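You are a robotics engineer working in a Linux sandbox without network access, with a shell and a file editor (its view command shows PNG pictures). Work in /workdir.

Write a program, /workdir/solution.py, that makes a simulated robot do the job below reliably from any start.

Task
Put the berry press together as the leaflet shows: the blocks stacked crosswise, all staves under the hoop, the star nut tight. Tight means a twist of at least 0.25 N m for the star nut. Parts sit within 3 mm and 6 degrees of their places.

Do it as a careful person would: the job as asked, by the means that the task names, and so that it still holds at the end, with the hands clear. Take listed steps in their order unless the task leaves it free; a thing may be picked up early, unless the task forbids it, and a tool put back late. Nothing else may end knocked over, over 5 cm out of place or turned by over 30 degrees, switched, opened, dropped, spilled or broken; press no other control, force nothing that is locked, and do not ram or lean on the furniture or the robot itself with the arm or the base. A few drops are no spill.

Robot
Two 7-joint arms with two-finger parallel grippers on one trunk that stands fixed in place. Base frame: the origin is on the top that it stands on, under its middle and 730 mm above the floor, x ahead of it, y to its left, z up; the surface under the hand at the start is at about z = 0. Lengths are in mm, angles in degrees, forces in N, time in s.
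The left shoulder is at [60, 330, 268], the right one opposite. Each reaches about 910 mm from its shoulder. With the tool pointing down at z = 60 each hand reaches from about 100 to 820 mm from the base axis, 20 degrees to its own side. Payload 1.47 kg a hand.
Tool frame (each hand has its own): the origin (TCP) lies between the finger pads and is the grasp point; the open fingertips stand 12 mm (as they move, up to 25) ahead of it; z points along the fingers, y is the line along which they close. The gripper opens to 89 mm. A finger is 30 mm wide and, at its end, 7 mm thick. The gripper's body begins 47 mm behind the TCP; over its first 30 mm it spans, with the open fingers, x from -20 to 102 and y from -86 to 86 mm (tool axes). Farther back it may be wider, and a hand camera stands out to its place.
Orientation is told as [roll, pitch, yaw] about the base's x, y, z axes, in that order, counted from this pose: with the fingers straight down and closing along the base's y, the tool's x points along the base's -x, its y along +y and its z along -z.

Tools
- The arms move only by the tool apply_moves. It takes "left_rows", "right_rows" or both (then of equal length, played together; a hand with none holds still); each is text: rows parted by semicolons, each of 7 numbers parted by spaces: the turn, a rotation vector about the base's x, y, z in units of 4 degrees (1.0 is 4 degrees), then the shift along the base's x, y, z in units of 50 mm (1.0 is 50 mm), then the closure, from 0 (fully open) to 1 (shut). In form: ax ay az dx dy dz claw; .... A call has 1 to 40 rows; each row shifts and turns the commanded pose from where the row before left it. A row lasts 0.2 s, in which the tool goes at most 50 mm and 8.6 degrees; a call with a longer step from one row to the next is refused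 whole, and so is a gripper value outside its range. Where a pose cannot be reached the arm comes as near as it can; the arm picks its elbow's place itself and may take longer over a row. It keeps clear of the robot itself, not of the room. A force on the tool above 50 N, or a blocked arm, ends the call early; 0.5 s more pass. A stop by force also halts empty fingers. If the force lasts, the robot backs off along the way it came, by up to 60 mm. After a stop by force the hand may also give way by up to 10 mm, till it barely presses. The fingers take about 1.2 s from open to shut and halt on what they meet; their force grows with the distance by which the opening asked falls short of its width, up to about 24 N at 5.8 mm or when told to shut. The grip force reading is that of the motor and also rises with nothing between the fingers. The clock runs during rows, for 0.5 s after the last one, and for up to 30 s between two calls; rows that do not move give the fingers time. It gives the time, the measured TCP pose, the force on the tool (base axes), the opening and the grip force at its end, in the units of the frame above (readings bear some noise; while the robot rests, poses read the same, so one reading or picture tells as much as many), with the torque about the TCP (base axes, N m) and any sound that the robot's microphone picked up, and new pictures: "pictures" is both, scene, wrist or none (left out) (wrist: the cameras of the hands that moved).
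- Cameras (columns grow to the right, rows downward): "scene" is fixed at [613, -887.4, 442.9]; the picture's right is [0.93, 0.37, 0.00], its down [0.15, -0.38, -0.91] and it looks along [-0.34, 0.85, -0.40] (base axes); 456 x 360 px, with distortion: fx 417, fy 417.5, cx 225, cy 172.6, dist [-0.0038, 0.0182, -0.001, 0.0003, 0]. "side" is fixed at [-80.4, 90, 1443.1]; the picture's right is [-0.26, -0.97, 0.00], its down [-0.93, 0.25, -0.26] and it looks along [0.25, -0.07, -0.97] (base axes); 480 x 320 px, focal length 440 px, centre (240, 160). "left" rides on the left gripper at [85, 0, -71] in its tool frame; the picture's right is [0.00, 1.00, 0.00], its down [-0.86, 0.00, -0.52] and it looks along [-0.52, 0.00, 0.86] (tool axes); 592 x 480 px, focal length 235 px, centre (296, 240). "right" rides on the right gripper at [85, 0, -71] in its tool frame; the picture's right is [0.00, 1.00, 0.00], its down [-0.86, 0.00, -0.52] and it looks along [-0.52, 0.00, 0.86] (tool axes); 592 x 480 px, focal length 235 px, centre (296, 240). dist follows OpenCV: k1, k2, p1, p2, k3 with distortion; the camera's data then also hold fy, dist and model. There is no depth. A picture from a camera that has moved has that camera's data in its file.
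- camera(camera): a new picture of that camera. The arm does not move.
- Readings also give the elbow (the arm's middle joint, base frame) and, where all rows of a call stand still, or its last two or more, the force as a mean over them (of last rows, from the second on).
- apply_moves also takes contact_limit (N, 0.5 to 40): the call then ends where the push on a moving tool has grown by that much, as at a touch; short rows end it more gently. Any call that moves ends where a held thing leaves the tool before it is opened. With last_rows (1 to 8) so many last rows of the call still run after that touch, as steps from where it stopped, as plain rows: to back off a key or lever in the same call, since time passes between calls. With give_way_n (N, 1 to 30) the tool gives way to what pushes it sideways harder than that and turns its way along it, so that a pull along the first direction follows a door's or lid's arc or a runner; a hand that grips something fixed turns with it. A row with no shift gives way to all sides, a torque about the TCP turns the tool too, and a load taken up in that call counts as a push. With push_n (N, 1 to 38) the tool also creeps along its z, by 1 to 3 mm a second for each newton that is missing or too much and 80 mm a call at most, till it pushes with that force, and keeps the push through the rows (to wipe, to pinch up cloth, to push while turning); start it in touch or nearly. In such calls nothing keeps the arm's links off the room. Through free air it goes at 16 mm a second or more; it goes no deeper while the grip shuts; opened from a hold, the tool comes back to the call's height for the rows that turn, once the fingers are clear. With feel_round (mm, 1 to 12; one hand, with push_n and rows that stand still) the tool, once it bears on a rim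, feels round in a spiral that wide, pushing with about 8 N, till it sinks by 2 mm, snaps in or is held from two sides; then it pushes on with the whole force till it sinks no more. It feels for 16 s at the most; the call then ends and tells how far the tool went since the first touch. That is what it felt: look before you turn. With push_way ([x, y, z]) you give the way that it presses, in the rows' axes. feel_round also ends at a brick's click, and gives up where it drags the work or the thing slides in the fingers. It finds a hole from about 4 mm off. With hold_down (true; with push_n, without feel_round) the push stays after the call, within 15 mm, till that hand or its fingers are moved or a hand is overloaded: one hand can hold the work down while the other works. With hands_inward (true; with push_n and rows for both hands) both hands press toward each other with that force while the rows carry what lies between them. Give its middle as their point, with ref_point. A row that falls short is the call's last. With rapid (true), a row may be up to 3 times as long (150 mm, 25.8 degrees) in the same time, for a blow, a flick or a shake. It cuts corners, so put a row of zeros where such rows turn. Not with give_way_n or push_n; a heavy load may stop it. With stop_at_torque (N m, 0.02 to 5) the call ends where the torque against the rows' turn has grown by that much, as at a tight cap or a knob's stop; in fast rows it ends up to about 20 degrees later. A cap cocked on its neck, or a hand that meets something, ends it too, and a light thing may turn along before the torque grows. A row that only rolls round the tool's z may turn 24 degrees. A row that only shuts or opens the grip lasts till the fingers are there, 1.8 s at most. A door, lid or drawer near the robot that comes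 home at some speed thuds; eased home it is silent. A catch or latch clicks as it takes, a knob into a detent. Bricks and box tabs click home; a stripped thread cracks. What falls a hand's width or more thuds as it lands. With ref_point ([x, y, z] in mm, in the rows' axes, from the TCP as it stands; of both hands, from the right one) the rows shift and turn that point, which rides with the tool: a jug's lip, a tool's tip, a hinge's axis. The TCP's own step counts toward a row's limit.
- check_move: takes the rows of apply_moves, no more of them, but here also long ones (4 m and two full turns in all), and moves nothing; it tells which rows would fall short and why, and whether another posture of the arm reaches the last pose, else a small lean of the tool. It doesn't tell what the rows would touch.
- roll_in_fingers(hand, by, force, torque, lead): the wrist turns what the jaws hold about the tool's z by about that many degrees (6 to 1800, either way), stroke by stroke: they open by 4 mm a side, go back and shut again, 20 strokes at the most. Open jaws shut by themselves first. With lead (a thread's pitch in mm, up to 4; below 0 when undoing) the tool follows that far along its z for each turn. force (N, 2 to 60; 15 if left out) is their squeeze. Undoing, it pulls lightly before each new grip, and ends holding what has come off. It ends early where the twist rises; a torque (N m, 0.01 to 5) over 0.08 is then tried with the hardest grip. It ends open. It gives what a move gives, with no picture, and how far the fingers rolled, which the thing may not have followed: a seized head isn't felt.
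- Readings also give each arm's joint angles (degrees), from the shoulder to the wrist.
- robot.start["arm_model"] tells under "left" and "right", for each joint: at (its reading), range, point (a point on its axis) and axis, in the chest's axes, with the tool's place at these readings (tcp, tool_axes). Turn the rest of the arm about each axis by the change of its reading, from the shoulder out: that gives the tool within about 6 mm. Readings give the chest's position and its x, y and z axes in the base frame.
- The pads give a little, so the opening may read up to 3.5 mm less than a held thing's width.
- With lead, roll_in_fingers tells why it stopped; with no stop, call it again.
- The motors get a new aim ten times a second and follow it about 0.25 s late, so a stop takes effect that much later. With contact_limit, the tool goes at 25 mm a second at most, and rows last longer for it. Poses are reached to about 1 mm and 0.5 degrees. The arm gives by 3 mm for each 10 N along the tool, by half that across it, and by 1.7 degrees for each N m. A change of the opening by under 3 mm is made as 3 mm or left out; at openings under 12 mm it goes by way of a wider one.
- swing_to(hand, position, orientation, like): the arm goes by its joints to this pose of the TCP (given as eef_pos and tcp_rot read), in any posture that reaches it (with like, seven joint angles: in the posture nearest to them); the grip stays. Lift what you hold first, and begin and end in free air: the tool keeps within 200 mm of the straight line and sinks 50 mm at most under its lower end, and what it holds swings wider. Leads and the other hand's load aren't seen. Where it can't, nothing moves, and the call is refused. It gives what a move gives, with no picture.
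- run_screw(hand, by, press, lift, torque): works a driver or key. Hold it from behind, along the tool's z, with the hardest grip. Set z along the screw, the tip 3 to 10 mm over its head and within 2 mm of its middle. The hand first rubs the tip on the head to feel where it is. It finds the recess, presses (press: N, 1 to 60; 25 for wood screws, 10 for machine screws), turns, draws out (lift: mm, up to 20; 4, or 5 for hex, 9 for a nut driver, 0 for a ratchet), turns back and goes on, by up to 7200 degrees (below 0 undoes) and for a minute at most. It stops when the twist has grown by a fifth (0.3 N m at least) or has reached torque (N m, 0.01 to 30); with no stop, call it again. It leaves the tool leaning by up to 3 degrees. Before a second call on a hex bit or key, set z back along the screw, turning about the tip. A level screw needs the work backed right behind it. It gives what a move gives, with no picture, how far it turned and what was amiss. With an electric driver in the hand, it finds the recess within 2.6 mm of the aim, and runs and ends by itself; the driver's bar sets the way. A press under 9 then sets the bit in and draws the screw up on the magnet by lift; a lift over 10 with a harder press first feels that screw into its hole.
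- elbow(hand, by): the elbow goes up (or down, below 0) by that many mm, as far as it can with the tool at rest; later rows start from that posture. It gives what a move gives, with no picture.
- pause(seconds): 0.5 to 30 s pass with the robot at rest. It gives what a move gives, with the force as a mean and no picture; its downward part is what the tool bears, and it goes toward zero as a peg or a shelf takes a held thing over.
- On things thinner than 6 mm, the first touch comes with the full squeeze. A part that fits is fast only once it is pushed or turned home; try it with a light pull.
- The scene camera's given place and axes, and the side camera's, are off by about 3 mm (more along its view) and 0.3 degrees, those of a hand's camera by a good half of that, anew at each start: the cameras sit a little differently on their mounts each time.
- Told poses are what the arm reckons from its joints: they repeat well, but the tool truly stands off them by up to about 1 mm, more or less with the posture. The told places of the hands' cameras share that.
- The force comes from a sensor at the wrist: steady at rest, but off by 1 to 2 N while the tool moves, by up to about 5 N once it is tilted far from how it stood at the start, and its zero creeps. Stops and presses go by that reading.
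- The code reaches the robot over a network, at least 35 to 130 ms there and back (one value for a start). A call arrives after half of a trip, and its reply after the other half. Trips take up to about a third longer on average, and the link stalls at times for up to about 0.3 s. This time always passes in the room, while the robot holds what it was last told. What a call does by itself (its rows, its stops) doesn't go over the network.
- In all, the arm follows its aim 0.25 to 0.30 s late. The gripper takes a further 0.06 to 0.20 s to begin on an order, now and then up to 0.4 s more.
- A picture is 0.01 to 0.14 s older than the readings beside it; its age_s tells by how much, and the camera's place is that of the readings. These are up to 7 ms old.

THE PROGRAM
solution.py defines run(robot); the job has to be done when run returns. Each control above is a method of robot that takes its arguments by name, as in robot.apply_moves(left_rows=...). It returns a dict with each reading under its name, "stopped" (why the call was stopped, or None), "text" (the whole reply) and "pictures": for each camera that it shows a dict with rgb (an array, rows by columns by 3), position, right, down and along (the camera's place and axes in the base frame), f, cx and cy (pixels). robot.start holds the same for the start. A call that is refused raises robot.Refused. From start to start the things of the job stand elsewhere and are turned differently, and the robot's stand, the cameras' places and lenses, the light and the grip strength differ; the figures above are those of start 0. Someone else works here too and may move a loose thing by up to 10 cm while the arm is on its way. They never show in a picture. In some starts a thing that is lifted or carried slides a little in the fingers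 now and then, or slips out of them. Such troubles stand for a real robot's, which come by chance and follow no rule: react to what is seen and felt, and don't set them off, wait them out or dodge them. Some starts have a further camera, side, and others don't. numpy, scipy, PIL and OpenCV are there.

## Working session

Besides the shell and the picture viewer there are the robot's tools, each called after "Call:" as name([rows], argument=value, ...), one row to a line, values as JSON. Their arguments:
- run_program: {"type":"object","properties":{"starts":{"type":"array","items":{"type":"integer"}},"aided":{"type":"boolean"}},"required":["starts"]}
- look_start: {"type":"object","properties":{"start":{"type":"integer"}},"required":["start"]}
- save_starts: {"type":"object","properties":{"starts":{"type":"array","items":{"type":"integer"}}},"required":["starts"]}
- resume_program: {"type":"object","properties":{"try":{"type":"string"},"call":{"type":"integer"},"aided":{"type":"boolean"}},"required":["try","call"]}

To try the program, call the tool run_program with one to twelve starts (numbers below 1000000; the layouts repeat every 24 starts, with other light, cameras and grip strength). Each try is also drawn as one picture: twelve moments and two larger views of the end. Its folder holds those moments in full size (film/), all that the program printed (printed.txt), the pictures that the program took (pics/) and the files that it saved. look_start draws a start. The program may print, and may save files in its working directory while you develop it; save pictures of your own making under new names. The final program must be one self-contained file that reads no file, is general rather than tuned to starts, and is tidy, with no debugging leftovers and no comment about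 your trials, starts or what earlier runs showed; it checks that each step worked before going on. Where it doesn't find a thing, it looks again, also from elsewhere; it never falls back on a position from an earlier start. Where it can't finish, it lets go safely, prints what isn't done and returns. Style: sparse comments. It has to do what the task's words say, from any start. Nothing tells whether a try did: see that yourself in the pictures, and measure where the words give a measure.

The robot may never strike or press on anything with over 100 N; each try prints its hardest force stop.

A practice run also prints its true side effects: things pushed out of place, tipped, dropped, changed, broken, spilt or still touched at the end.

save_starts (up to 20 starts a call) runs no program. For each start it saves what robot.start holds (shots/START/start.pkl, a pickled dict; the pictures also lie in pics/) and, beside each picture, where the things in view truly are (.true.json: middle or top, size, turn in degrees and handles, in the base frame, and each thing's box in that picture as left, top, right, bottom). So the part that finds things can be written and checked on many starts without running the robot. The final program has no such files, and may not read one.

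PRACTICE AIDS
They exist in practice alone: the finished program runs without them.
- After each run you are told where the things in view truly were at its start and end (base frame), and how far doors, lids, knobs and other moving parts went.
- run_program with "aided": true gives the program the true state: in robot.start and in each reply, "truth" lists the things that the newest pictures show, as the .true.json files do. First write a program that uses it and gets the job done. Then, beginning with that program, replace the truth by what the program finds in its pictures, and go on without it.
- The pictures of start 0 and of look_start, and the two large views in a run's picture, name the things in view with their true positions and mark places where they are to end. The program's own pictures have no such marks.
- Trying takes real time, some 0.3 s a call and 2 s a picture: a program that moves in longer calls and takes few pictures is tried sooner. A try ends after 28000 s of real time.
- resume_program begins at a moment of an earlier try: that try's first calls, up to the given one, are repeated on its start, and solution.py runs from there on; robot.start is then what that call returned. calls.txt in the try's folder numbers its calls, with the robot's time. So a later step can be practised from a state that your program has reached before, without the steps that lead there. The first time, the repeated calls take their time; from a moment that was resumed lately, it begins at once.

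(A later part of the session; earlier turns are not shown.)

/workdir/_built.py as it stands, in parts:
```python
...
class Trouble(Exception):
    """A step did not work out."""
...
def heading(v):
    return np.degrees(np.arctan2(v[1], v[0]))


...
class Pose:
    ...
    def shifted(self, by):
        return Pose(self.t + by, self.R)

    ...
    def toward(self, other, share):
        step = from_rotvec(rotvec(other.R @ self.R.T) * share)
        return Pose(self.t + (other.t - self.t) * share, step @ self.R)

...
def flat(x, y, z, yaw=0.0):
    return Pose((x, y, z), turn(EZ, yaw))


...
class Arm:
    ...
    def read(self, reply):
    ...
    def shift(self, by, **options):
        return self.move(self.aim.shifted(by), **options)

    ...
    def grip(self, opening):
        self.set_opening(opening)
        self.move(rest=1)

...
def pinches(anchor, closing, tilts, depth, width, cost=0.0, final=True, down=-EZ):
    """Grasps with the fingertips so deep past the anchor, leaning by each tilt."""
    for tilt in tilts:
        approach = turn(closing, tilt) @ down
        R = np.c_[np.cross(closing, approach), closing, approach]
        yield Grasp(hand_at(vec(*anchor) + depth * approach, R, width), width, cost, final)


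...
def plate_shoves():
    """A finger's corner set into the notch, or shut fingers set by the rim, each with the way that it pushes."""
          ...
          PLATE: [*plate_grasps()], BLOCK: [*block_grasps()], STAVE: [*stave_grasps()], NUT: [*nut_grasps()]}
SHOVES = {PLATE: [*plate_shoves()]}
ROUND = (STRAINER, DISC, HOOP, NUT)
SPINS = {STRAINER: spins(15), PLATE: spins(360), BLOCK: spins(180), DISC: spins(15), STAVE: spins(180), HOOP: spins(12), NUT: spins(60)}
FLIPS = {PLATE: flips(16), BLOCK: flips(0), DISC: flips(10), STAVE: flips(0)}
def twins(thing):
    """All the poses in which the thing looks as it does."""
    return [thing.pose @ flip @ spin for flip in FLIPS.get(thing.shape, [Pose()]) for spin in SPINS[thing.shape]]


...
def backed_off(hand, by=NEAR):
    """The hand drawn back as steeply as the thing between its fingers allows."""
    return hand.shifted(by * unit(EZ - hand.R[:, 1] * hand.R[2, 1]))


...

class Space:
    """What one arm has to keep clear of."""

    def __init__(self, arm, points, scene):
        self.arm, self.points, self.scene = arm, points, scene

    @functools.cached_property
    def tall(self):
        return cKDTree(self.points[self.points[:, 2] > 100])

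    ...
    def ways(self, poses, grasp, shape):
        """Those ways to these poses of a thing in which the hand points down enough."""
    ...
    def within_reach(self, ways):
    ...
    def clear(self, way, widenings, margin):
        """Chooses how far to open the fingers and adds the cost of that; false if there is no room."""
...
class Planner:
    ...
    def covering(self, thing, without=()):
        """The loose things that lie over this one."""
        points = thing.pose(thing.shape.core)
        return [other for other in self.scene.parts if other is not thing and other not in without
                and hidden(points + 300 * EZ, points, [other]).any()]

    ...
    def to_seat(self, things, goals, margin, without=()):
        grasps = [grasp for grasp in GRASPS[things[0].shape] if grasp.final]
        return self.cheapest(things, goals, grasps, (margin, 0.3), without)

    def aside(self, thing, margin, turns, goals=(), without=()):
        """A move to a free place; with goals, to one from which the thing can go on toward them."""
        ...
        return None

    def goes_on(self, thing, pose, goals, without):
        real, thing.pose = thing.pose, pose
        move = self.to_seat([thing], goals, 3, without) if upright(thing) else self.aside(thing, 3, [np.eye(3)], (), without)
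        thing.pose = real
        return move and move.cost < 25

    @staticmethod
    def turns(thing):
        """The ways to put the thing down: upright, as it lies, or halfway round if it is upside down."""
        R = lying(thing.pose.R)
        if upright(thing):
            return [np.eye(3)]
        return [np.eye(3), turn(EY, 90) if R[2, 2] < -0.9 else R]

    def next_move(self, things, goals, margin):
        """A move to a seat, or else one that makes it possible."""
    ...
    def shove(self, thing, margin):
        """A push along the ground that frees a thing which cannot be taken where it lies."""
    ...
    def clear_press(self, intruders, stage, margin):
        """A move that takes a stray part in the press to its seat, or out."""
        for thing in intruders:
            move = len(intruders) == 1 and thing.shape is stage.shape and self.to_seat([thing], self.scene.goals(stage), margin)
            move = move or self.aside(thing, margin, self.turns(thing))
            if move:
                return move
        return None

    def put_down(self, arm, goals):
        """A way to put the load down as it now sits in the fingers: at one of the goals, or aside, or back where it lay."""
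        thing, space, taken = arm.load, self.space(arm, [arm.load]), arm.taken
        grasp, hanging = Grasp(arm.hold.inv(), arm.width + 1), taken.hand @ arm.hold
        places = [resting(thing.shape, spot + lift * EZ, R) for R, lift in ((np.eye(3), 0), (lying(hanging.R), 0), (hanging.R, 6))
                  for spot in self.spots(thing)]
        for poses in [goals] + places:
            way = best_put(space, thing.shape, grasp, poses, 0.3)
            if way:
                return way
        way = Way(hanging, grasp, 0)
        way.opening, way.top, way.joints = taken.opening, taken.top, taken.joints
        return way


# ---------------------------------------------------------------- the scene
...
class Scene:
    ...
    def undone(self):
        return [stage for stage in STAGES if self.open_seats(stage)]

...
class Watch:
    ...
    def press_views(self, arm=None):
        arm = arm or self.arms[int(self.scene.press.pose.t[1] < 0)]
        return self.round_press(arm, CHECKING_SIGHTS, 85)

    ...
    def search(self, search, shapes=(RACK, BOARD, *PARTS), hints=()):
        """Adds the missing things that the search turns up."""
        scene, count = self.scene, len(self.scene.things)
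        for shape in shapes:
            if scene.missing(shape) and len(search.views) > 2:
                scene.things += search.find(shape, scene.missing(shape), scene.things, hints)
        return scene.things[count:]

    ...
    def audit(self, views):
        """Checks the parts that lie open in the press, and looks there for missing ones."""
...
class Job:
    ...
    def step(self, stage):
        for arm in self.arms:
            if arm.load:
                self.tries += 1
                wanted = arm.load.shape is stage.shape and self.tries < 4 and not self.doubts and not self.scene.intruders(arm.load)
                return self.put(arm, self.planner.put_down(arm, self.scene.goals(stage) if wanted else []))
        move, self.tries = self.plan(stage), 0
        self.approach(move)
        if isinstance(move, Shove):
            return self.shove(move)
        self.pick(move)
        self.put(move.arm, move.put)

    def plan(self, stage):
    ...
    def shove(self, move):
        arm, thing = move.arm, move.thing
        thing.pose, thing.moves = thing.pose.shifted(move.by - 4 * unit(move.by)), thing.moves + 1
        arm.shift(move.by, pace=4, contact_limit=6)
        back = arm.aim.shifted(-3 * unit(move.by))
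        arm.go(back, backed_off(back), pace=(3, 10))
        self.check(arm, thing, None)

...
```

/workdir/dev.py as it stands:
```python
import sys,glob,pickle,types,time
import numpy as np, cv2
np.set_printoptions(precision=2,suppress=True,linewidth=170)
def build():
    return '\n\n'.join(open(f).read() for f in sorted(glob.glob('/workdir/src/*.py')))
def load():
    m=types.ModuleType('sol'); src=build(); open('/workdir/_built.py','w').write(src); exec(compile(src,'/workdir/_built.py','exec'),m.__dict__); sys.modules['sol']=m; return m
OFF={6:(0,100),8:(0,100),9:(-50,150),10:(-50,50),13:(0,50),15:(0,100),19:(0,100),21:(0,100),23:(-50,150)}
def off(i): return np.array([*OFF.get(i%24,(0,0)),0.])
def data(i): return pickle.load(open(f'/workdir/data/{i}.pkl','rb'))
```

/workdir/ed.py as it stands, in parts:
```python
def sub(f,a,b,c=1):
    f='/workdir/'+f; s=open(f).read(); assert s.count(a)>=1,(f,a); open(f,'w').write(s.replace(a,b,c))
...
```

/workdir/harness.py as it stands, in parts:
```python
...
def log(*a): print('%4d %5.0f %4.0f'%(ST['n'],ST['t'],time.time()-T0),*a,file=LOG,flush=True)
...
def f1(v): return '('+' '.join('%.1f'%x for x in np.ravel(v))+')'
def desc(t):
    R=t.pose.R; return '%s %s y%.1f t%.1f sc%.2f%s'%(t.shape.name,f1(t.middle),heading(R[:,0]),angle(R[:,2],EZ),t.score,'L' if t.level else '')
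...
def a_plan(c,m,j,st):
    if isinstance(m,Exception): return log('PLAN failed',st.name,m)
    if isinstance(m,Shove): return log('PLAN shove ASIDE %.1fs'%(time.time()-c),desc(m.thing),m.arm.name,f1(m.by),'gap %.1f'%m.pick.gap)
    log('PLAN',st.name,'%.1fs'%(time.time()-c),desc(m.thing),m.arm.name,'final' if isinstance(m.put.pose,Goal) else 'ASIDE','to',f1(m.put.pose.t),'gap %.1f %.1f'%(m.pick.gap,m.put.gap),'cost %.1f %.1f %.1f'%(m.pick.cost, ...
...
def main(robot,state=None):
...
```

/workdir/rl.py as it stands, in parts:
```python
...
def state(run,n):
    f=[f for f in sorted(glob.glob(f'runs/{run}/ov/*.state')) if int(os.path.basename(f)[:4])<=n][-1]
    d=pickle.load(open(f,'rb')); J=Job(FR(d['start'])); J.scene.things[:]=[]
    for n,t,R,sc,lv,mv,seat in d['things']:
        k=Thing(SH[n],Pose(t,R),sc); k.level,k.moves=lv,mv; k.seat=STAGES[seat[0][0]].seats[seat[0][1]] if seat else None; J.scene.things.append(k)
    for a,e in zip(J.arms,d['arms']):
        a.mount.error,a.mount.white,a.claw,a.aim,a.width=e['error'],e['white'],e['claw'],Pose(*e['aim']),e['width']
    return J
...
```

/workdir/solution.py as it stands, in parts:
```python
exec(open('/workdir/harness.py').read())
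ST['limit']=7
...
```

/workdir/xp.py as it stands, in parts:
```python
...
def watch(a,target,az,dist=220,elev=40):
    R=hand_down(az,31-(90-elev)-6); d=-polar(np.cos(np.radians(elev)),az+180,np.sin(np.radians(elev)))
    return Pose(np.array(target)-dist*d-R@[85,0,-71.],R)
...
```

```bash
cd /workdir && ./lg 038_start15 215 560 | cut -c1-230 | grep -v "press moved" | head -90; ./lg 038_start15 232 250 all | cut -c1-200; ls runs/038_start15/ov | grep jpg | sed -n 8,30p
```

```text
 231   354  411 AUDIT 5
 231   354  411    refine half plate (366.6 24.3 47.5) y-88.0 t0.0 sc0.59L moved (-0.2 -0.2 0.0) 0.2 ERR(0.6 -1.7 -0.5) true y-88.0 t0 True
 231   354  412      half plate (312.9 12.5 60.1) y111.9 t7.1 sc0.53 LOOSE ERR(-2.1 -2.5 4.1) true y112.0 t18 
 231   354  412 SURVEY  ['(0.6 1.4 -4.3 1.4 -0.7 1.2)', '(-0.8 -0.5 -1.0 1.5 -0.1 0.3)'] missing []
 231   354  412      half plate (312.9 12.5 60.1) y111.9 t7.1 sc0.53 ERR(-2.1 -2.5 4.1) true y112.0 t18
 231   354  412 PLAN half plates 0.2s half plate (312.9 12.5 60.1) y111.9 t7.1 sc0.53 right final to (340.8 23.7 49.9) gap 5.3 3.0 cost 9.9 0.0 8.3 w 48.3 op 70.3 60.3 tilt 7 0
 238   366  422    refine half plate (312.9 15.4 60.1) y110.8 t7.2 sc0.52 moved (0.2 2.4 0.0) 1.2 ERR(-2.1 0.4 4.1) true y112.0 t18 
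 241   374  437 TROUBLE could not make out or take hold of: half plate
 241   374  437 FIND [array([312.86,  15.42,  60.13])]
 260   395  455   GONE ['half plate (312.9 15.4 60.1) y110.8 t7.2 sc0.52']
 276   414  472 AUDIT 5
 276   414  472    refine half plate (368.4 26.2 47.5) y-81.3 t0.0 sc0.66L moved (2.2 -1.2 0.0) 6.8 ERR(0.4 -2.8 -0.5) true y-78.0 t0 True
 276   414  473      half plate (368.4 26.2 47.5) y-81.3 t0.0 sc0.66L LOOSE ERR(0.4 -2.8 -0.5) true y-78.0 t0 
 276   414  473      half plate (315.9 18.0 56.2) y102.2 t0.0 sc0.55L LOOSE ERR(-1.1 -0.0 8.2) true y103.0 t0 
 276   414  473 SURVEY  ['(0.6 1.4 -4.3 1.4 -0.7 1.2)', '(-0.8 -0.5 -1.0 1.5 -0.1 0.3)'] missing []
 276   414  473      half plate (315.9 18.0 56.2) y102.2 t0.0 sc0.55L ERR(-1.1 -0.0 8.2) true y103.0 t0
 276   414  477 PLAN half plates 4.6s half plate (315.9 18.0 56.2) y102.2 t0.0 sc0.55L right ASIDE to (203.5 217.0 7.8) gap 2.7 21.0 cost 12.4 0.0 0.9 w 48.3 op 70.3 60.3 tilt 0 0
 283   429  488    refine half plate (317.2 12.0 56.2) y103.2 t0.0 sc0.47L moved (1.2 -5.6 0.0) 1.0 ERR(0.2 -6.0 8.2) true y103.0 t0 
 286   436  497 TROUBLE could not make out or take hold of: half plate
 286   436  497 FIND [array([317.16,  11.96,  56.24])]
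 324   475  529 AUDIT 5
 324   475  529    refine half plate (313.3 16.3 48.0) y103.3 t2.0 sc0.69 moved (-3.6 4.5 -7.4) 2.0 ERR(1.3 -0.7 -0.0) true y103.0 t0 True
 324   475  529    refine half plate (368.5 27.4 47.5) y-78.7 t0.0 sc0.68L moved (0.3 0.0 -0.0) 2.6 ERR(0.5 -1.6 -0.5) true y-78.0 t0 True
 324   475  529      half plate (368.5 27.4 47.5) y-78.7 t0.0 sc0.68L LOOSE ERR(0.5 -1.6 -0.5) true y-78.0 t0 
 324   475  529      half plate (313.3 16.3 48.0) y103.3 t2.0 sc0.69 LOOSE ERR(1.3 -0.7 -0.0) true y103.0 t0 
 324   475  529 SURVEY  ['(0.6 1.4 -4.3 1.4 -0.7 1.2)', '(-0.8 -0.5 -1.0 1.5 -0.1 0.3)'] missing []
 324   475  542 PLAN failed half plates could not make out or take hold of: half plate, half plate
 324   475  542 TROUBLE could not make out or take hold of: half plate, half plate
 324   475  542 FIND [array([313.33,  16.27,  47.96]), array([368.54,  27.41,  47.5 ])]
 362   524  578 AUDIT 5
 362   524  578    refine half plate (313.2 15.7 48.0) y103.2 t2.2 sc0.72 moved (-0.1 -0.6 0.1) 0.2 ERR(1.2 -1.3 0.0) true y103.0 t0 True
 362   524  578    refine half plate (368.5 27.1 47.5) y-78.4 t0.0 sc0.70L moved (0.0 -0.4 0.0) 0.2 ERR(0.5 -1.9 -0.5) true y-78.0 t0 True
 362   524  578      half plate (368.5 27.1 47.5) y-78.4 t0.0 sc0.70L LOOSE ERR(0.5 -1.9 -0.5) true y-78.0 t0 
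 362   524  578      half plate (313.2 15.7 48.0) y103.2 t2.2 sc0.72 LOOSE ERR(1.2 -1.3 0.0) true y103.0 t0 
 362   524  578 SURVEY  ['(0.6 1.4 -4.3 1.4 -0.7 1.2)', '(-0.8 -0.5 -1.0 1.5 -0.1 0.3)'] missing []
 362   524  591 PLAN half plates 12.2s half plate (368.5 27.1 47.5) y-78.4 t0.0 sc0.70L left ASIDE to (331.6 234.2 7.8) gap -0.9 30.0 cost 39.7 9.0 3.0 w 48.3 op 70.3 60.3 tilt 12 12
 368   546  603    refine half plate (368.5 27.7 47.6) y-77.7 t0.0 sc0.66L moved (0.0 0.3 0.0) 0.7 ERR(0.5 -1.3 -0.4) true y-78.0 t0 
 369   549  609 TROUBLE could not make out or take hold of: half plate
 369   549  609 FIND [array([368.52,  27.73,  47.58])]
 409   591  650 AUDIT 5
 409   591  650    refine half plate (313.0 15.9 47.5) y103.4 t2.4 sc0.73 moved (-0.2 0.3 -0.4) 0.3 ERR(1.0 -1.1 -0.5) true y103.0 t0 True
 409   591  650    refine half plate (368.4 27.4 47.6) y-78.2 t0.0 sc0.71L moved (-0.1 -0.2 -0.0) 0.4 ERR(0.4 -1.6 -0.4) true y-78.0 t0 True
 409   591  650      half plate (368.4 27.4 47.6) y-78.2 t0.0 sc0.71L LOOSE ERR(0.4 -1.6 -0.4) true y-78.0 t0 
 409   591  650      half plate (313.0 15.9 47.5) y103.4 t2.4 sc0.73 LOOSE ERR(1.0 -1.1 -0.5) true y103.0 t0 
 409   591  650 SURVEY  ['(0.6 1.4 -4.3 1.4 -0.7 1.2)', '(-0.8 -0.5 -1.0 1.5 -0.1 0.3)'] missing []
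 409   591  659 PLAN half plates 9.3s half plate (368.4 27.4 47.6) y-78.2 t0.0 sc0.71L left ASIDE to (318.7 256.5 7.8) gap -0.9 30.0 cost 40.5 9.0 1.7 w 48.3 op 70.3 60.3 tilt 12 12
 415   609  671    refine half plate (368.4 28.4 47.5) y-77.6 t0.0 sc0.65L moved (0.0 0.8 -0.0) 0.5 ERR(0.4 -0.6 -0.5) true y-78.0 t0 
 416   612  678 TROUBLE could not make out or take hold of: half plate
 416   612  678 FIND [array([368.39,  28.44,  47.55])]
 456   650  712 AUDIT 5
 456   650  712    refine half plate (368.5 27.4 47.6) y-78.4 t0.0 sc0.71L moved (0.1 -0.7 0.0) 0.7 ERR(0.5 -1.6 -0.4) true y-78.0 t0 True
 456   650  712    refine half plate (313.0 16.0 47.5) y103.3 t2.5 sc0.73 moved (0.0 0.1 0.0) 0.1 ERR(1.0 -1.0 -0.5) true y103.0 t0 True
 456   650  712      half plate (368.5 27.4 47.6) y-78.4 t0.0 sc0.71L LOOSE ERR(0.5 -1.6 -0.4) true y-78.0 t0 
 456   650  712      half plate (313.0 16.0 47.5) y103.3 t2.5 sc0.73 LOOSE ERR(1.0 -1.0 -0.5) true y103.0 t0 
 456   650  712 SURVEY  ['(0.6 1.4 -4.3 1.4 -0.7 1.2)', '(-0.8 -0.5 -1.0 1.5 -0.1 0.3)'] missing []
 456   650  721 PLAN half plates 8.9s half plate (368.5 27.4 47.6) y-78.4 t0.0 sc0.71L right ASIDE to (318.7 256.5 7.8) gap -0.9 30.0 cost 40.0 9.0 2.5 w 48.3 op 70.3 60.3 tilt 12 12
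 463   670  733    refine half plate (368.9 29.3 47.6) y-77.7 t0.0 sc0.66L moved (0.4 1.6 0.0) 0.7 ERR(0.9 0.3 -0.4) true y-78.0 t0 
 464   674  738 TROUBLE could not make out or take hold of: half plate
 464   674  738 FIND [array([368.88,  29.27,  47.59])]
 505   715  771 AUDIT 5
 505   715  772    refine half plate (368.4 27.6 47.6) y-78.1 t0.0 sc0.71L moved (-0.5 -1.5 0.0) 0.4 ERR(0.4 -1.4 -0.4) true y-78.0 t0 True
 505   715  772    refine half plate (313.0 15.9 47.4) y103.4 t2.6 sc0.72 moved (-0.0 -0.0 -0.1) 0.2 ERR(1.0 -1.1 -0.6) true y103.0 t0 True
 505   715  772      half plate (368.4 27.6 47.6) y-78.1 t0.0 sc0.71L LOOSE ERR(0.4 -1.4 -0.4) true y-78.0 t0 
 505   715  772      half plate (313.0 15.9 47.4) y103.4 t2.6 sc0.72 LOOSE ERR(1.0 -1.1 -0.6) true y103.0 t0 
 505   715  772 SURVEY  ['(0.6 1.4 -4.3 1.4 -0.7 1.2)', '(-0.8 -0.5 -1.0 1.5 -0.1 0.3)'] missing []
 505   715  780 PLAN half plates 8.2s half plate (368.4 27.6 47.6) y-78.1 t0.0 sc0.71L right ASIDE to (331.6 234.2 7.8) gap -0.9 30.0 cost 39.8 9.0 1.8 w 48.3 op 70.3 60.3 tilt 12 12
 512   735  792    refine half plate (369.2 28.5 47.6) y-77.9 t0.0 sc0.64L moved (0.8 0.9 0.0) 0.2 ERR(1.2 -0.5 -0.4) true y-78.0 t0 
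 513   739  796 TROUBLE could not make out or take hold of: half plate
 513   739  796 FIND [array([369.24,  28.55,  47.64])]
 554   781  831 AUDIT 5
 554   781  831    refine half plate (368.6 27.8 47.6) y-78.1 t0.0 sc0.70L moved (-0.6 -0.7 -0.0) 0.2 ERR(0.6 -1.2 -0.4) true y-78.0 t0 True
 554   781  831    refine half plate (313.1 16.2 47.3) y103.2 t2.6 sc0.72 moved (0.1 0.1 -0.0) 0.3 ERR(1.1 -0.8 -0.7) true y103.0 t0 True
 554   781  831      half plate (368.6 27.8 47.6) y-78.1 t0.0 sc0.70L LOOSE ERR(0.6 -1.2 -0.4) true y-78.0 t0 
 554   781  831      half plate (313.1 16.2 47.3) y103.2 t2.6 sc0.72 LOOSE ERR(1.1 -0.8 -0.7) true y103.0 t0 
 554   781  831 SURVEY  ['(0.6 1.4 -4.3 1.4 -0.7 1.2)', '(-0.8 -0.5 -1.0 1.5 -0.1 0.3)'] missing []
 554   781  831 ABORT 1 seated, best 2
 554   781  831 END undone ['half plates', 'lower blocks', 'upper blocks', 'thrust disc', 'staves', 'hoop', 'star nut'] robot time 702
 232   359  415       . swing l (270.1 470.2 350.1) (-0.1 0.3 -80.1) F (0.7 0.2 0.3) op 88.8 j7 66 
 233   360  416       . apply r (270.2 -470.1 350.2) (0.0 -0.2 80.2) F (-0.7 0.6 0.0) op 70.0 j7 66 
 234   363  419       . swing r (299.7 40.9 203.0) (1.7 -6.9 -67.9) F (-0.5 0.5 0.2) op 70.0 j7 -49 
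 237   366  422       . apply r (300.2 40.1 131.7) (1.6 -6.9 -68.1) F (-0.5 0.1 0.3) op 70.0 j7 -46 
 238   366  422    refine half plate (312.9 15.4 60.1) y110.8 t7.2 sc0.52 moved (0.2 2.4 0.0) 1.2 ERR(-2.1 0.4 4.1) true y112.0 t18 
 239   370  425       . apply r (301.6 44.2 81.2) (1.6 -6.9 -69.2) F (-0.6 0.1 0.3) op 70.0 j7 -44 
 240   372  431       . apply r (302.0 44.0 81.8) (2.1 -7.1 -69.3) F (-0.3 -0.3 2.9) op 0.0 j7 -44 stopped in row 1 (right hand): the held thing left the tool
 241   374  437       . apply r (302.2 43.7 82.4) (1.9 -7.0 -69.3) F (-0.7 0.3 0.2) op 70.0 j7 -44 
 241   374  437 TROUBLE could not make out or take hold of: half plate
 241   374  437 FIND [array([312.86,  15.42,  60.13])]
 242   375  438       . apply r (301.7 43.4 195.9) (2.0 -6.9 -69.3) F (-0.7 0.5 -0.2) op 70.0 j7 -47 
 243   378  441       . swing r (269.4 -469.5 350.0) (-0.2 -0.1 80.1) F (-0.3 0.2 -0.1) op 70.0 j7 66 
 245   381  443       . apply l (268.9 130.3 223.5) (0.1 35.3 0.0) F (1.1 0.3 1.0) op 88.8 j7 169 
 248   384  445       . apply l (467.3 129.6 243.5) (0.0 12.1 -0.2) F (0.3 0.4 0.4) op 88.8 j7 165 
0145_refine.jpg
0153_refine.jpg
0184_refine.jpg
0191_load.jpg
0231_refine.jpg
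0238_refine.jpg
0260_gone.jpg
0276_refine.jpg
0283_refine.jpg
0324_refine.jpg
0362_refine.jpg
0368_refine.jpg
0409_refine.jpg
0415_refine.jpg
0456_refine.jpg
0463_refine.jpg
0505_refine.jpg
0512_refine.jpg
0554_refine.jpg
```

```bash
cd /workdir && cat > /tmp/e1.py <<'EOF'
from ed import *
sub(F,"""SHOVES = {PLATE: [*plate_shoves()]}
""","""SHOVES = {PLATE: [*plate_shoves()]}
DRAGS = {PLATE: [*pinches((0, 30, 19), EX, [0], 0, 28), *pinches((0, 30, 19), -EX, [0], 0, 28)]}
""")
sub(F,"""class Space:
""","""class Drag:
    def __init__(self, arm, thing, pick, goal):
        self.arm, self.thing, self.pick, self.goal = arm, thing, pick, goal


class Space:
""")
sub(F,"""        \"\"\"A move that takes a stray part in the press to its seat, or out.\"\"\"
        for thing in intruders:
            move = len(intruders) == 1 and thing.shape is stage.shape and self.to_seat([thing], self.scene.goals(stage), margin)
            move = move or self.aside(thing, margin, self.turns(thing))
            if move:
                return move
        return None
""","""        \"\"\"A move that takes a stray part in the press to its seat, or out.\"\"\"
        goals = self.scene.goals(stage)
        for thing in intruders:
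            move = thing.shape is stage.shape and (
                self.drag(thing, goals, margin) or len(intruders) == 1 and self.to_seat([thing], goals, margin))
            move = move or self.aside(thing, margin, self.turns(thing))
            if move:
                return move
        return None

    def drag(self, thing, goals, margin):
        \"\"\"A move that slides a part, which lies flat at the height of its seats, into the nearest of them.\"\"\"
        pose, goal = min(itertools.product(twins(thing), goals), key=lambda pair: pair[0].gap(pair[1])[1])
        level = flat(*pose.t[:2], goal.t[2] - goal.stage.drop, heading(pose.R[:, 0]))
        if np.greater(level.gap(pose), (3.5, 5)).any() or self.covering(thing):
            return None
        drags = []
        for arm, grasp in itertools.product(self.arms, DRAGS.get(thing.shape, ())):
            space = self.space(arm, [thing])
            drags += [Drag(arm, thing, way, goal) for way in space.within_reach(space.ways([level], grasp, thing.shape))
                      if space.clear(way, [(0, 0)], margin - 2)]
        return min(drags, key=lambda drag: drag.pick.cost, default=None)
""")
sub(J,"""            return self.shove(move)
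""","""            return self.shove(move)
        if isinstance(move, Drag):
            return self.drag(move)
""")
sub(J,"""    @staticmethod
    def pick(move):""","""    def drag(self, move):
        arm, thing, goal = move.arm, move.thing, move.goal
        arm.shift(-9 * EZ, pace=1.3, contact_limit=3)
        start = flat(*thing.pose.t, heading(thing.pose.R[:, 0]))
        end, hold = Pose((*goal.t[:2], start.t[2]), goal.R), start.inv() @ arm.aim
        arm.move(*(start.toward(end, share) @ hold for share in np.linspace(0, 1, 7)), pace=2, rest=2, push_n=5)
        thing.pose, thing.level = arm.pose @ hold.inv(), True
        arm.go(backed_off(arm.aim), pace=8)
        self.watch.audit(self.watch.press_views(arm))

    @staticmethod
    def pick(move):""")
EOF
python3 /tmp/e1.py
python3 - <<'EOF'
s=open('/workdir/harness.py').read()
s=s.replace("    if isinstance(m,Shove): return","    if isinstance(m,Drag): return log('PLAN drag %.1fs'%(time.time()-c),desc(m.thing),m.arm.name,f1(m.goal.t),'gap %.1f'%m.pick.gap)\n    if isinstance(m,Shove): return")
open('/workdir/harness.py','w').write(s)
EOF
cat > /tmp/t1.py <<'EOF'
import sys; sys.path.insert(0,'/workdir')
from rl import *
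J=state('038_start15',324); st=J.scene.undone()[0]
m=J.plan(st); print(type(m),m.arm.name,f1(m.pick.hand.t),m.pick.gap,m.pick.cost,f1(m.goal.t),f1(m.pick.joints))
EOF
python3 /tmp/t1.py; cat src/e_search.py
```

```text
<class 'sol.Drag'> left (309.5 15.4 83.4) 7.483885 1.3170042276280807 (340.7 23.8 49.9) (51.6 -11.9 0.0 132.4 -0.0 59.5 -115.1)
# ---------------------------------------------------------------- finding things

def edge_lines(views, region, top):
    """Straight edges in space, from pairs of views and borne out by the others."""
    low, high = np.r_[region[0], -6], np.r_[region[1], top]
    eyes = np.array([view.pose.t for view in views])
    lines, owners = [], []
    for a, view in enumerate(views):
        rays = view.segments
        apart = norm(eyes - eyes[a])
        for b in [b for b in np.argsort(apart) if apart[b] > 40][:7]:
            other = views[b].segments
            planes = unit(np.cross(other[:, 0], other[:, 1]))
            depth = (planes @ (eyes[b] - eyes[a])) / (rays @ planes.T + 1e-9)
            height = eyes[a, 2] + depth * rays[:, :, 2:]
            crossing = np.abs(unit(np.cross(rays[:, 0], rays[:, 1])) @ planes.T) < 0.985
            i, j = np.nonzero(((height > low[2]) & (height < top) & (depth > 0)).all(1) & crossing)
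            ends = eyes[a] + depth[i, :, j][..., None] * rays[i]
            first, last = unit(other[j, 0]), unit(other[j, 1])
            place = np.einsum('nkj,nj->nk', unit(ends - eyes[b]) - first[:, None], last - first) / norm(last - first)[:, None] ** 2
            shared = np.minimum(place.max(1), 1) - np.maximum(place.min(1), 0)
            keep = (shared > 0.6 * np.maximum(np.ptp(place, axis=1), 1)) & ((ends > low) & (ends < high)).all((1, 2))
            keep &= norm(ends[:, 0] - ends[:, 1]) > 35
            lines.append(ends[keep])
            owners.append(a * 10000 + i[keep])
    lines, owners = np.concatenate(lines + [np.empty((0, 2, 3))]), np.concatenate(owners + [[]])
    way = lines[:, 1] - lines[:, 0]
    points = lines[:, :1] + np.linspace(0.08, 0.92, 8)[:, None] * way[:, None]
    total, seen = support(views, points.reshape(-1, 3), np.repeat(unit(way), 8, 0))
    score = total.reshape(-1, 8).sum(1) / (seen.reshape(-1, 8).sum(1) + 8)
    order = np.argsort(-score)
    order = order[np.sort(np.unique(owners[order], return_index=True)[1])]
    kept = np.empty((0, 2, 3))
    for line in lines[order[score[order] > 0.3]]:
        if not (np.minimum(norm(kept - line).max(1), norm(kept - line[::-1]).max(1)) < 5).any():
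            kept = np.r_[kept, [line]]
    return kept


def box_seeds(views, shape, lines, ceiling):
    """For each line, the best pose of a box that has it as a long edge."""
    long_axis = int(shape.half.argmax())
    axes = np.roll(np.eye(3), -long_axis, 1)
    length, wide, thick = shape.half @ axes
    lengths = norm(lines[:, 1] - lines[:, 0])
    t, R, owners = [], [], []
    for k in np.flatnonzero((lengths > 0.9 * length) & (lengths < 2.2 * length)):
        start, end = lines[k]
        d = unit(end - start)
        u = unit(np.cross(d, EZ if abs(d[2]) < 0.9 else EX))
        across = polar(1, np.arange(0, 360, 10)) @ np.array([u, np.cross(d, u), d])
        frames = np.stack([np.tile(d, (36, 1)), across, np.cross(d, across)], 2)
        middles = [(start + end) / 2] if lengths[k] > 2 * length - 8 else [start + d * length, end - d * length]
        for middle, side in itertools.product(middles, (-1, 1)):
            centres = middle + frames @ vec(0, wide, side * thick)
            lowest = centres[:, 2] - np.abs(frames[:, 2]) @ (length, wide, thick)
            rests = (lowest > -6) & (lowest < ceiling)
            t.append(centres[rests])
            R.append(frames[rests] @ axes.T)
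            owners.append(np.full(rests.sum(), k))
    if not t:
        return []
    t, R, owners = np.concatenate(t), np.concatenate(R), np.concatenate(owners)
    scores = rough_scores(views, shape, t, R, stride=5)
    order = np.argsort(-scores)
    order = order[np.sort(np.unique(owners[order], return_index=True)[1])]
    return [Thing(shape, Pose(t[k], R[k]), scores[k]) for k in order]


def board_seeds(views, lines):
    seeds = []
    for start, end in lines:
        uphill = unit(end - start) * np.sign(end[2] - start[2])
        if abs(90 - angle(uphill, EZ) - BOARD_SLOPE) < 6 and norm(end - start) > 60:
            R = turn(EZ, heading(uphill) - 90) @ turn(EX, BOARD_SLOPE)
            foot = start + uphill * (3 - start[2]) / uphill[2]
            seeds += [Pose(foot + R @ (BOARD.half * (side, 1, -1)), R) for side in (-1, 1)]
    scores = rough_scores(views, BOARD, np.array([p.t for p in seeds]), np.array([p.R for p in seeds]))
    return [Thing(BOARD, pose, score) for pose, score in zip(seeds, scores)]


class Planes:
    """Evidence for level edges at given heights, on a grid over a region."""

    CELL, WAYS = 2.5, 8

    def __init__(self, views, region):
        self.views, self.maps = views, {}
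        self.grid = np.stack(np.meshgrid(*(np.arange(a, b, self.CELL) for a, b in zip(*region)), [0.0], indexing='ij'), -1)[:, :, 0]

    def at(self, z):
        if z not in self.maps:
            points = self.grid.reshape(-1, 3) + z * EZ
            sums = [support(self.views, points, np.tile(polar(1, k * 180 / self.WAYS), (len(points), 1))) for k in range(self.WAYS)]
            self.maps[z] = np.array([total / (seen + 0.7) for total, seen in sums]).reshape(self.WAYS, *self.grid.shape[:2])
        return self.maps[z]

    def seeds(self, shape, R, z, yaws, count):
        """The best poses of the shape, turned by R and then by each yaw, with its top outline at z."""
        points, tangents = shape.points @ R.T, shape.tangents @ R.T
        level = np.abs(tangents[:, 2]) < 0.1
        heights, numbers = np.unique(points[level, 2].round() + 1e-3, return_counts=True)
        top = heights[np.argmax(numbers + heights * 0.1)]
        pick = np.flatnonzero(level & (np.abs(points[:, 2] - top) < 3))
        pick = pick[::1 + len(pick) // 60]
        rim = int(norm(points[pick, :2]).max() / self.CELL) + 2
        evidence = np.pad(self.at(z), ((0, 0), (rim, rim), (rim, rim)))
        rows, columns = self.grid.shape[:2]
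        scores = np.zeros((len(yaws), rows, columns), np.float32)
        for score, yaw in zip(scores, yaws):
            cells = np.rint(points[pick] @ turn(EZ, yaw).T / self.CELL).astype(int) + rim
            ways = np.rint((heading(tangents[pick].T) + yaw) * self.WAYS / 180).astype(int) % self.WAYS
            for (i, j, _), k in zip(cells, ways):
                score += evidence[k, i:i + rows, j:j + columns]
        best = scores.max(0) / len(pick)
        i, j = np.nonzero((best == cv2.dilate(best, np.ones((7, 7)))) & (best > 0.15))
        return [Thing(shape, Pose(self.grid[i[k], j[k]] + (z - top) * EZ, turn(EZ, yaws[scores[:, i[k], j[k]].argmax()]) @ R), best[i[k], j[k]])
                for k in np.argsort(-best[i, j])[:count]]


def usual_rests(shape):
    """Turn, height of the top outline and yaws to try, for the ways in which the shape usually lies."""
    upright, half_turn = np.eye(3), np.arange(0, 180, 7.5)
    return {PRESS: [(upright, 50, np.arange(0, 36, 6))],
            UNDERLAY: [(upright, 8, np.arange(-10, 11))],
            RACK: [(upright, 26, np.arange(0, 180, 3))],
            STRAINER: [(upright, 8, [0])],
            DISC: [(upright, 16, [0]), (upright, 8, [0])],
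            HOOP: [(upright, 26, [0]), (upright, 16, [0])],
            NUT: [(upright, 50, np.arange(0, 60, 10))],
            PLATE: [(upright, z, np.arange(0, 360, 7.5)) for z in (16, 26)],
            BLOCK: [(R, 26, half_turn) for R in (upright, turn(EX, 90))],
            STAVE: [(upright, 104, half_turn), (turn(EX, 90), 16, half_turn)]}[shape]


def odd_rests(shape):
    tilts = {NUT: (0, 75, 90, 180), STRAINER: (0, 15, 155), HOOP: (0, 15, 180), DISC: (0, 20, 90), PLATE: (0, 15)}
    return [turn(EY, tilt) for tilt in tilts.get(shape, ())]


def overlap(a, b, depth=4.0):
    """Whether two things would have to pass through each other."""
    if UNDERLAY in (a.shape, b.shape):
        return a.shape is b.shape
    if norm(a.middle - b.middle) > a.shape.radius + b.shape.radius:
        return False
    if {a.shape, b.shape} == {RACK, STAVE} and abs(a.pose.R[2, 2] * b.pose.R[2, 2]) > 0.95:
        return False
    for first, second in ((a, b), (b, a)):
        points = second.pose.local(first.pose(first.shape.core))
        if any((box_distance(points - middle, half) < 3 - depth).any() for middle, half in second.shape.solids):
            return True
    return a.shape is b.shape and norm(a.middle - b.middle) < 9


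def alike(a, b):
    if norm(a.pose.t - b.pose.t) > 7:
        return False
    return (np.abs(np.sum(a.pose.R * b.pose.R, 0)) > 0.95).all()


def polish(thing, views, others):
    """Tries the poses next to this one in which a box matches nearly as well."""
    k = int(thing.shape.half.argmax())
    along, wide, thick = np.roll(np.eye(3), -k, 0)
    tries = [Pose(R=turn(along, a)) for a in (90, 25, -25)] + [Pose(5 * s * way) for s in (-1, 1) for way in (along, wide, thick)]
    for change in tries:
        rival = Thing(thing.shape, thing.pose @ change)
        fit(rival, views, [o for o in others if o is not thing], spans=(5, 4, 3, 2, 2))
        if rival.score > thing.score + 0.01 and rival.skin[:, 2].min() > -5:
            thing.pose, thing.score = rival.pose, rival.score


class Search:
    """Looks for things anywhere in a region that these views show, where they rest about as high as one of the floors."""

    def __init__(self, views, region, floors=(0,)):
        self.views, self.region, self.floors = views, region, floors
        self.planes, self.ceiling = Planes(views, region), max(floors) + 45

    def rests(self, thing):
        return thing.shape is UNDERLAY or -5 < thing.skin[:, 2].min() < self.ceiling

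    def lines(self):
        return edge_lines(self.views, self.region, 290)

    def seeds(self, shape):
        if shape is BOARD:
            return board_seeds(self.views, self.lines)
        seeds = [seed for R, z, yaws in usual_rests(shape) for floor in self.floors
                 for seed in self.planes.seeds(shape, R, z + floor, yaws, 20 * shape.count)]
        if shape in (BLOCK, STAVE):
            seeds += box_seeds(self.views, shape, self.lines[self.lines[:, :, 2].max(1) < self.ceiling + 90], self.ceiling)
        return seeds

    def stray_seeds(self, shape, known, floor):
        """Poses, lying any way round, where there are edges that no known thing accounts for."""
        grid, busy = self.planes.grid, self.planes.at(floor + 20).max(0)
        taken = np.concatenate([t.pose(t.shape.points) if t.shape is UNDERLAY else t.skin for t in known])
        busy = cv2.GaussianBlur(busy * (cKDTree(taken[:, :2]).query(grid[..., :2])[0] > (0 if floor else 10)), (0, 0), 6)
        i, j = np.nonzero(busy == cv2.dilate(busy, np.ones((17, 17))))
        turns = np.array([turn(EZ, yaw) @ R for R in odd_rests(shape) for yaw in range(0, 360, 15)])
        centres = -turns @ shape.middle
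        centres[:, 2] = floor + 4 - (turns[:, 2] @ shape.skin.T).min(1)
        steps = vec(*itertools.product(range(-16, 17, 4), range(-16, 17, 4), [0]))
        seeds = []
        for k in np.argsort(-busy[i, j])[:10]:
            spot = grid[i[k], j[k]]
            views = sorted((v for v in self.views if v.shows(spot[None])[0]), key=lambda v: norm(v.pose.t - spot))[:4]
            t, R = (spot + steps[:, None] + centres).reshape(-1, 3), np.tile(turns, (len(steps), 1, 1))
            scores = rough_scores(views, shape, t, R, 1 + len(shape.points) // 70)
            seeds += [Thing(shape, Pose(t[n], R[n]), scores[n]) for n in np.argsort(-scores)[:12]]
        return seeds

    def choose(self, seeds, count, known):
        """The best matches, count at the most, that leave room for the known things and each other."""
        tried, found = [], []
        for seed in sorted(seeds, key=lambda thing: -thing.score):
            if len(tried) >= 10 + 12 * count or seed.score < 0.25:
                break
            crowd = sum(norm(seed.pose.t - other.pose.t) < 20 for other in tried)
            if crowd < 4 and not any(alike(seed, other) for other in tried) and not any(overlap(seed, other, 6) for other in known):
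                tried.append(seed)
        for thing in tried:
            fit(thing, self.views, known, LEVEL if thing.shape in (PRESS, UNDERLAY) else ANY)
        tried = [t for t in tried if t.shape is BOARD or (t.pose.t[:2] == np.clip(t.pose.t[:2], *self.region)).all()]
        while len(found) < count:
            tried = [t for t in tried if t.score > 0.2 and self.rests(t) and not any(overlap(t, other) for other in found[-1:] or known)]
            for thing in tried:
                if found and norm(thing.pose.t - found[-1].pose.t) < 150:
                    rate(thing, self.views, known + found)
            best = max(tried, key=lambda thing: thing.score, default=None)
            if best is not None and best.shape in (BLOCK, STAVE):
                polish(best, self.views, known + found)
            if best is None or best.score < best.shape.convincing:
                break
            found.append(best)
        return found

    def find(self, shape, count, known, hints=()):
        found = self.choose(self.seeds(shape) + [Thing(shape, hint.pose, 1.0) for hint in hints if hint.shape is shape], count, known)
        if len(found) < count and odd_rests(shape):
            seeds = [seed for floor in self.floors for seed in self.stray_seeds(shape, known + found, floor)]
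            found += self.choose(seeds, count - len(found), known + found)
        return found
```

```bash
cd /workdir && cat > t_slips.py <<'EOF'
import sys,re,glob,os
for run in sys.argv[1:]:
    L=open(f'runs/{run}/log.txt').read().split('\n'); plan=''; out=[]; nplan=0
    for i,l in enumerate(L):
        if ' PLAN ' in l: plan=l; nplan+=1
        if 'left the tool' in l and 'row 1 ' not in l or 'TROUBLE' in l and 'slipped' in l and 'left the tool' not in L[i-1]+L[i-2]:
            m=re.search(r'\. (\w+) \w \((.*?)\)',l)
            p=re.search(r'PLAN .*?s (.*?) \(.*(final|ASIDE).* w (\S+).*tilt (.*)',plan)
            out.append('   %s %s | %s'%(l[:4],m.group(1)+' '+m.group(2) if m else l[16:70],p.groups() if p else ''))
    print(run,'plans',nplan,L[-2][16:90]); print('\n'.join(out)) if out else 0
EOF
python3 t_slips.py $(ls runs | grep -E '^03[0-58]_')
```

```text
Traceback (most recent call last):
  File "/workdir/t_slips.py", line 3, in <module>
    L=open(f'runs/{run}/log.txt').read().split('\n'); plan=''; out=[]; nplan=0
      ~~~~^^^^^^^^^^^^^^^^^^^^^^^
FileNotFoundError: [Errno 2] No such file or directory: 'runs/030_start3/log.txt'
```

```bash
cd /workdir && python3 t_slips.py $(ls runs/*/log.txt | cut -d/ -f2 | grep -E '^0(2[4-9]|3[0-58])_')
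```

```text
024_start1 plans 27 END undone ['strainer', 'half plates', 'lower blocks', 'upper blocks', 'th
    625 apply 225.2 55.0 190.4 | ('stave', 'ASIDE', '12', '0 0')
025_start1 plans 10 END undone [] robot time 959
026_start1 plans 1 END undone [] robot time 409
027_start0 plans 25 END undone [] robot time 1195
027_start2 plans 27 END undone [] robot time 1086
    185 apply 26.8 171.3 105.7 | ('1.1s block', 'final', '22', '30 30')
028_start3 plans 22 END undone ['upper blocks', 'thrust disc', 'staves', 'hoop', 'star nut'] r
028_start4 plans 31 END undone ['staves', 'hoop', 'star nut'] robot time 1157
028_start5 plans 28 END undone [] robot time 1262
    284 apply 389.7 -245.9 148.7 | ('thrust disc', 'final', '58', '0 0')
    360 apply 429.1 245.8 177.3 | ('0.1s stave', 'final', '12', '0 0')
    605 apply 363.8 104.8 166.2 | ('0.1s stave', 'final', '12', '0 0')
028_start6 plans 30 END undone [] robot time 1467
    245 swing 238.0 203.5 193.3 | ('1.0s block', 'ASIDE', '74', '30 60')
031_start3 plans 12 END undone ['upper blocks', 'thrust disc', 'staves', 'hoop', 'star nut'] r
031_start7 plans 27 END undone [] robot time 1203
    243 apply 212.6 -419.1 101.4 | ('3.0s block', 'ASIDE', '22', '30 30')
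    535 swing 341.1 105.2 242.0 | ('0.2s stave', 'ASIDE', '31', '12 60')
031_start8 plans 7 END undone ['half plates', 'lower blocks', 'upper blocks', 'thrust disc', 
031_start9 plans 26 END undone ['staves', 'hoop', 'star nut'] robot time 1678
    380 apply 320.4 -81.4 120.3 | ('thrust disc', 'final', '58', '0 0')
032_start10 plans 38 END undone [] robot time 1493
    500 apply 339.5 -196.2 165.7 | ('thrust disc', 'final', '58', '0 0')
    826 apply 308.2 -285.9 168.7 | ('hoop', 'final', '23', '0 0')
032_start3 plans 20 END undone ['upper blocks', 'thrust disc', 'staves', 'hoop', 'star nut'] r
032_start8 plans 28 END undone [] robot time 1213
032_start9 plans 31 END undone [] robot time 1186
    140 apply 338.9 382.1 184.2 | ('0.3s half plate', 'final', '48.3', '0 0')
    662 swing 248.1 -92.5 223.4 | ('star nut', 'final', '44', '0 0')
033_start15 plans 22 END undone ['staves', 'hoop', 'star nut'] robot time 1740
    198 swing 368.1 307.2 214.2 | ('1.6s block', 'final', '74', '29 30')
    741 apply 225.9 163.7 166.6 | ('0.1s stave', 'final', '12', '0 0')
033_start16 plans 30 END undone [] robot time 2224
    483 apply 502.6 -386.4 270.6 | ('0.1s stave', 'final', '12', '0 0')
033_start21 plans 18 END undone ['upper blocks', 'thrust disc', 'staves', 'hoop', 'star nut'] r
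033_start22 plans 30 END undone [] robot time 2052
033_start3 plans 29 END undone [] robot time 1947
033_start4 plans 26 END undone [] robot time 1912
034_start11 plans 26 END undone [] robot time 1334
    134 apply 359.4 226.8 183.0 | ('0.4s half plate', 'final', '48.3', '0 0')
034_start12 plans 26 END undone [] robot time 1386
    153 apply 305.4 288.6 200.2 | ('0.1s half plate', 'final', '48.3', '0 0')
    551 apply 545.0 10.2 153.7 | ('2.7s stave', 'ASIDE', '31', '9 0')
    617 apply 385.6 -398.3 103.5 | ('hoop', 'final', '23', '0 0')
034_start13 plans 27 END undone [] robot time 1421
034_start14 plans 30 END undone [] robot time 2114
    792 swing 229.8 74.1 263.4 | ('0.4s stave', 'ASIDE', '31', '30 30')
035_start1 plans 26 END undone [] robot time 1343
    371 apply 493.9 -52.0 187.2 | ('0.0s stave', 'final', '12', '0 0')
    611 apply 372.9 151.1 165.8 | ('0.2s stave', 'ASIDE', '12', '29 60')
035_start17 plans 32 END undone [] robot time 1544
    215 apply 144.5 23.9 83.8 | ('4.1s block', 'ASIDE', '26', '0 0')
    413 apply 498.1 90.4 249.4 | ('0.1s stave', 'final', '12', '0 0')
    504 swing 447.2 -185.8 274.5 | ('0.1s stave', 'final', '12', '0 0')
    598 apply 374.0 121.0 225.1 | ('0.3s stave', 'ASIDE', '12', '6 60')
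035_start18 plans 12 END undone ['upper blocks', 'thrust disc', 'staves', 'hoop', 'star nut'] r
035_start19 plans 32 END undone [] robot time 1495
    390 apply 536.1 297.4 229.6 | ('0.1s stave', 'final', '12', '0 0')
    608 apply 365.3 277.9 173.5 | ('0.2s stave', 'ASIDE', '31', '29 60')
035_start20 plans 24 END undone [] robot time 1062
035_start23 plans 18 END undone ['upper blocks', 'thrust disc', 'staves', 'hoop', 'star nut'] r
038_start15 plans 11 END undone ['half plates', 'lower blocks', 'upper blocks', 'thrust disc', 
    156 apply 314.0 377.1 202.5 | ('0.1s half plate', 'final', '48.3', '12 12')
    192 apply 315.5 58.3 95.8 | ('0.1s half plate', 'final', '48.3', '12 12')
038_start18 plans 29 END undone [] robot time 1410
038_start21 plans 30 END undone [] robot time 1398
    318 apply 225.9 194.1 91.5 | ('0.2s block', 'final', '74', '0 0')
    347 apply 225.5 193.0 134.9 | ('0.2s block', 'final', '74', '0 0')
038_start23 plans 26 END undone [] robot time 1338
```

```bash
cd /workdir && cat >> harness.py <<'EOF'
def inject(plan,seed=0):
    """plan: {seated count: share of the descent}: the load is let go over the press"""
    import re
    rng=np.random.default_rng(seed+int(re.search(r'start(\d+)',os.getcwd()).group(1)))
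    plan=dict(plan(rng)); log('INJECT plan',plan); old=Job.line_up
    def line_up(j,arm,way,stage):
        n=sum(bool(t.seat) for t in j.scene.parts)
        if stage is not ASIDE and n in plan:
            share=plan.pop(n); thing=arm.load
            hover=way.hand.shifted(EZ*(stage.hover-stage.drop))
            arm.move(arm.aim.toward(hover,share),contact_limit=8)
            log('INJECT drop',thing.shape.name,'share %.2f'%share,f1(thing.middle))
            arm.grip(min(89,arm.opening+4)); arm.move(rest=3); arm.grip(0)
            if arm.empty:
                j.doubts.append([thing,j.scene.press]); raise Trouble('injected drop')
        return old(j,arm,way,stage)
    Job.line_up=line_up
EOF
cat > solution.py <<'EOF'
exec(open('/workdir/harness.py').read())
ST['limit']=10; ST['back']=4
ST['noroll']=True
inject(lambda r:{n:round(r.uniform(0,1),2) for n in (0,2,r.integers(3,5),r.integers(5,7),7,r.integers(8,13),r.integers(13,18),18,19)})
def run(robot): main(robot)
EOF
```

```text
(no output)
```

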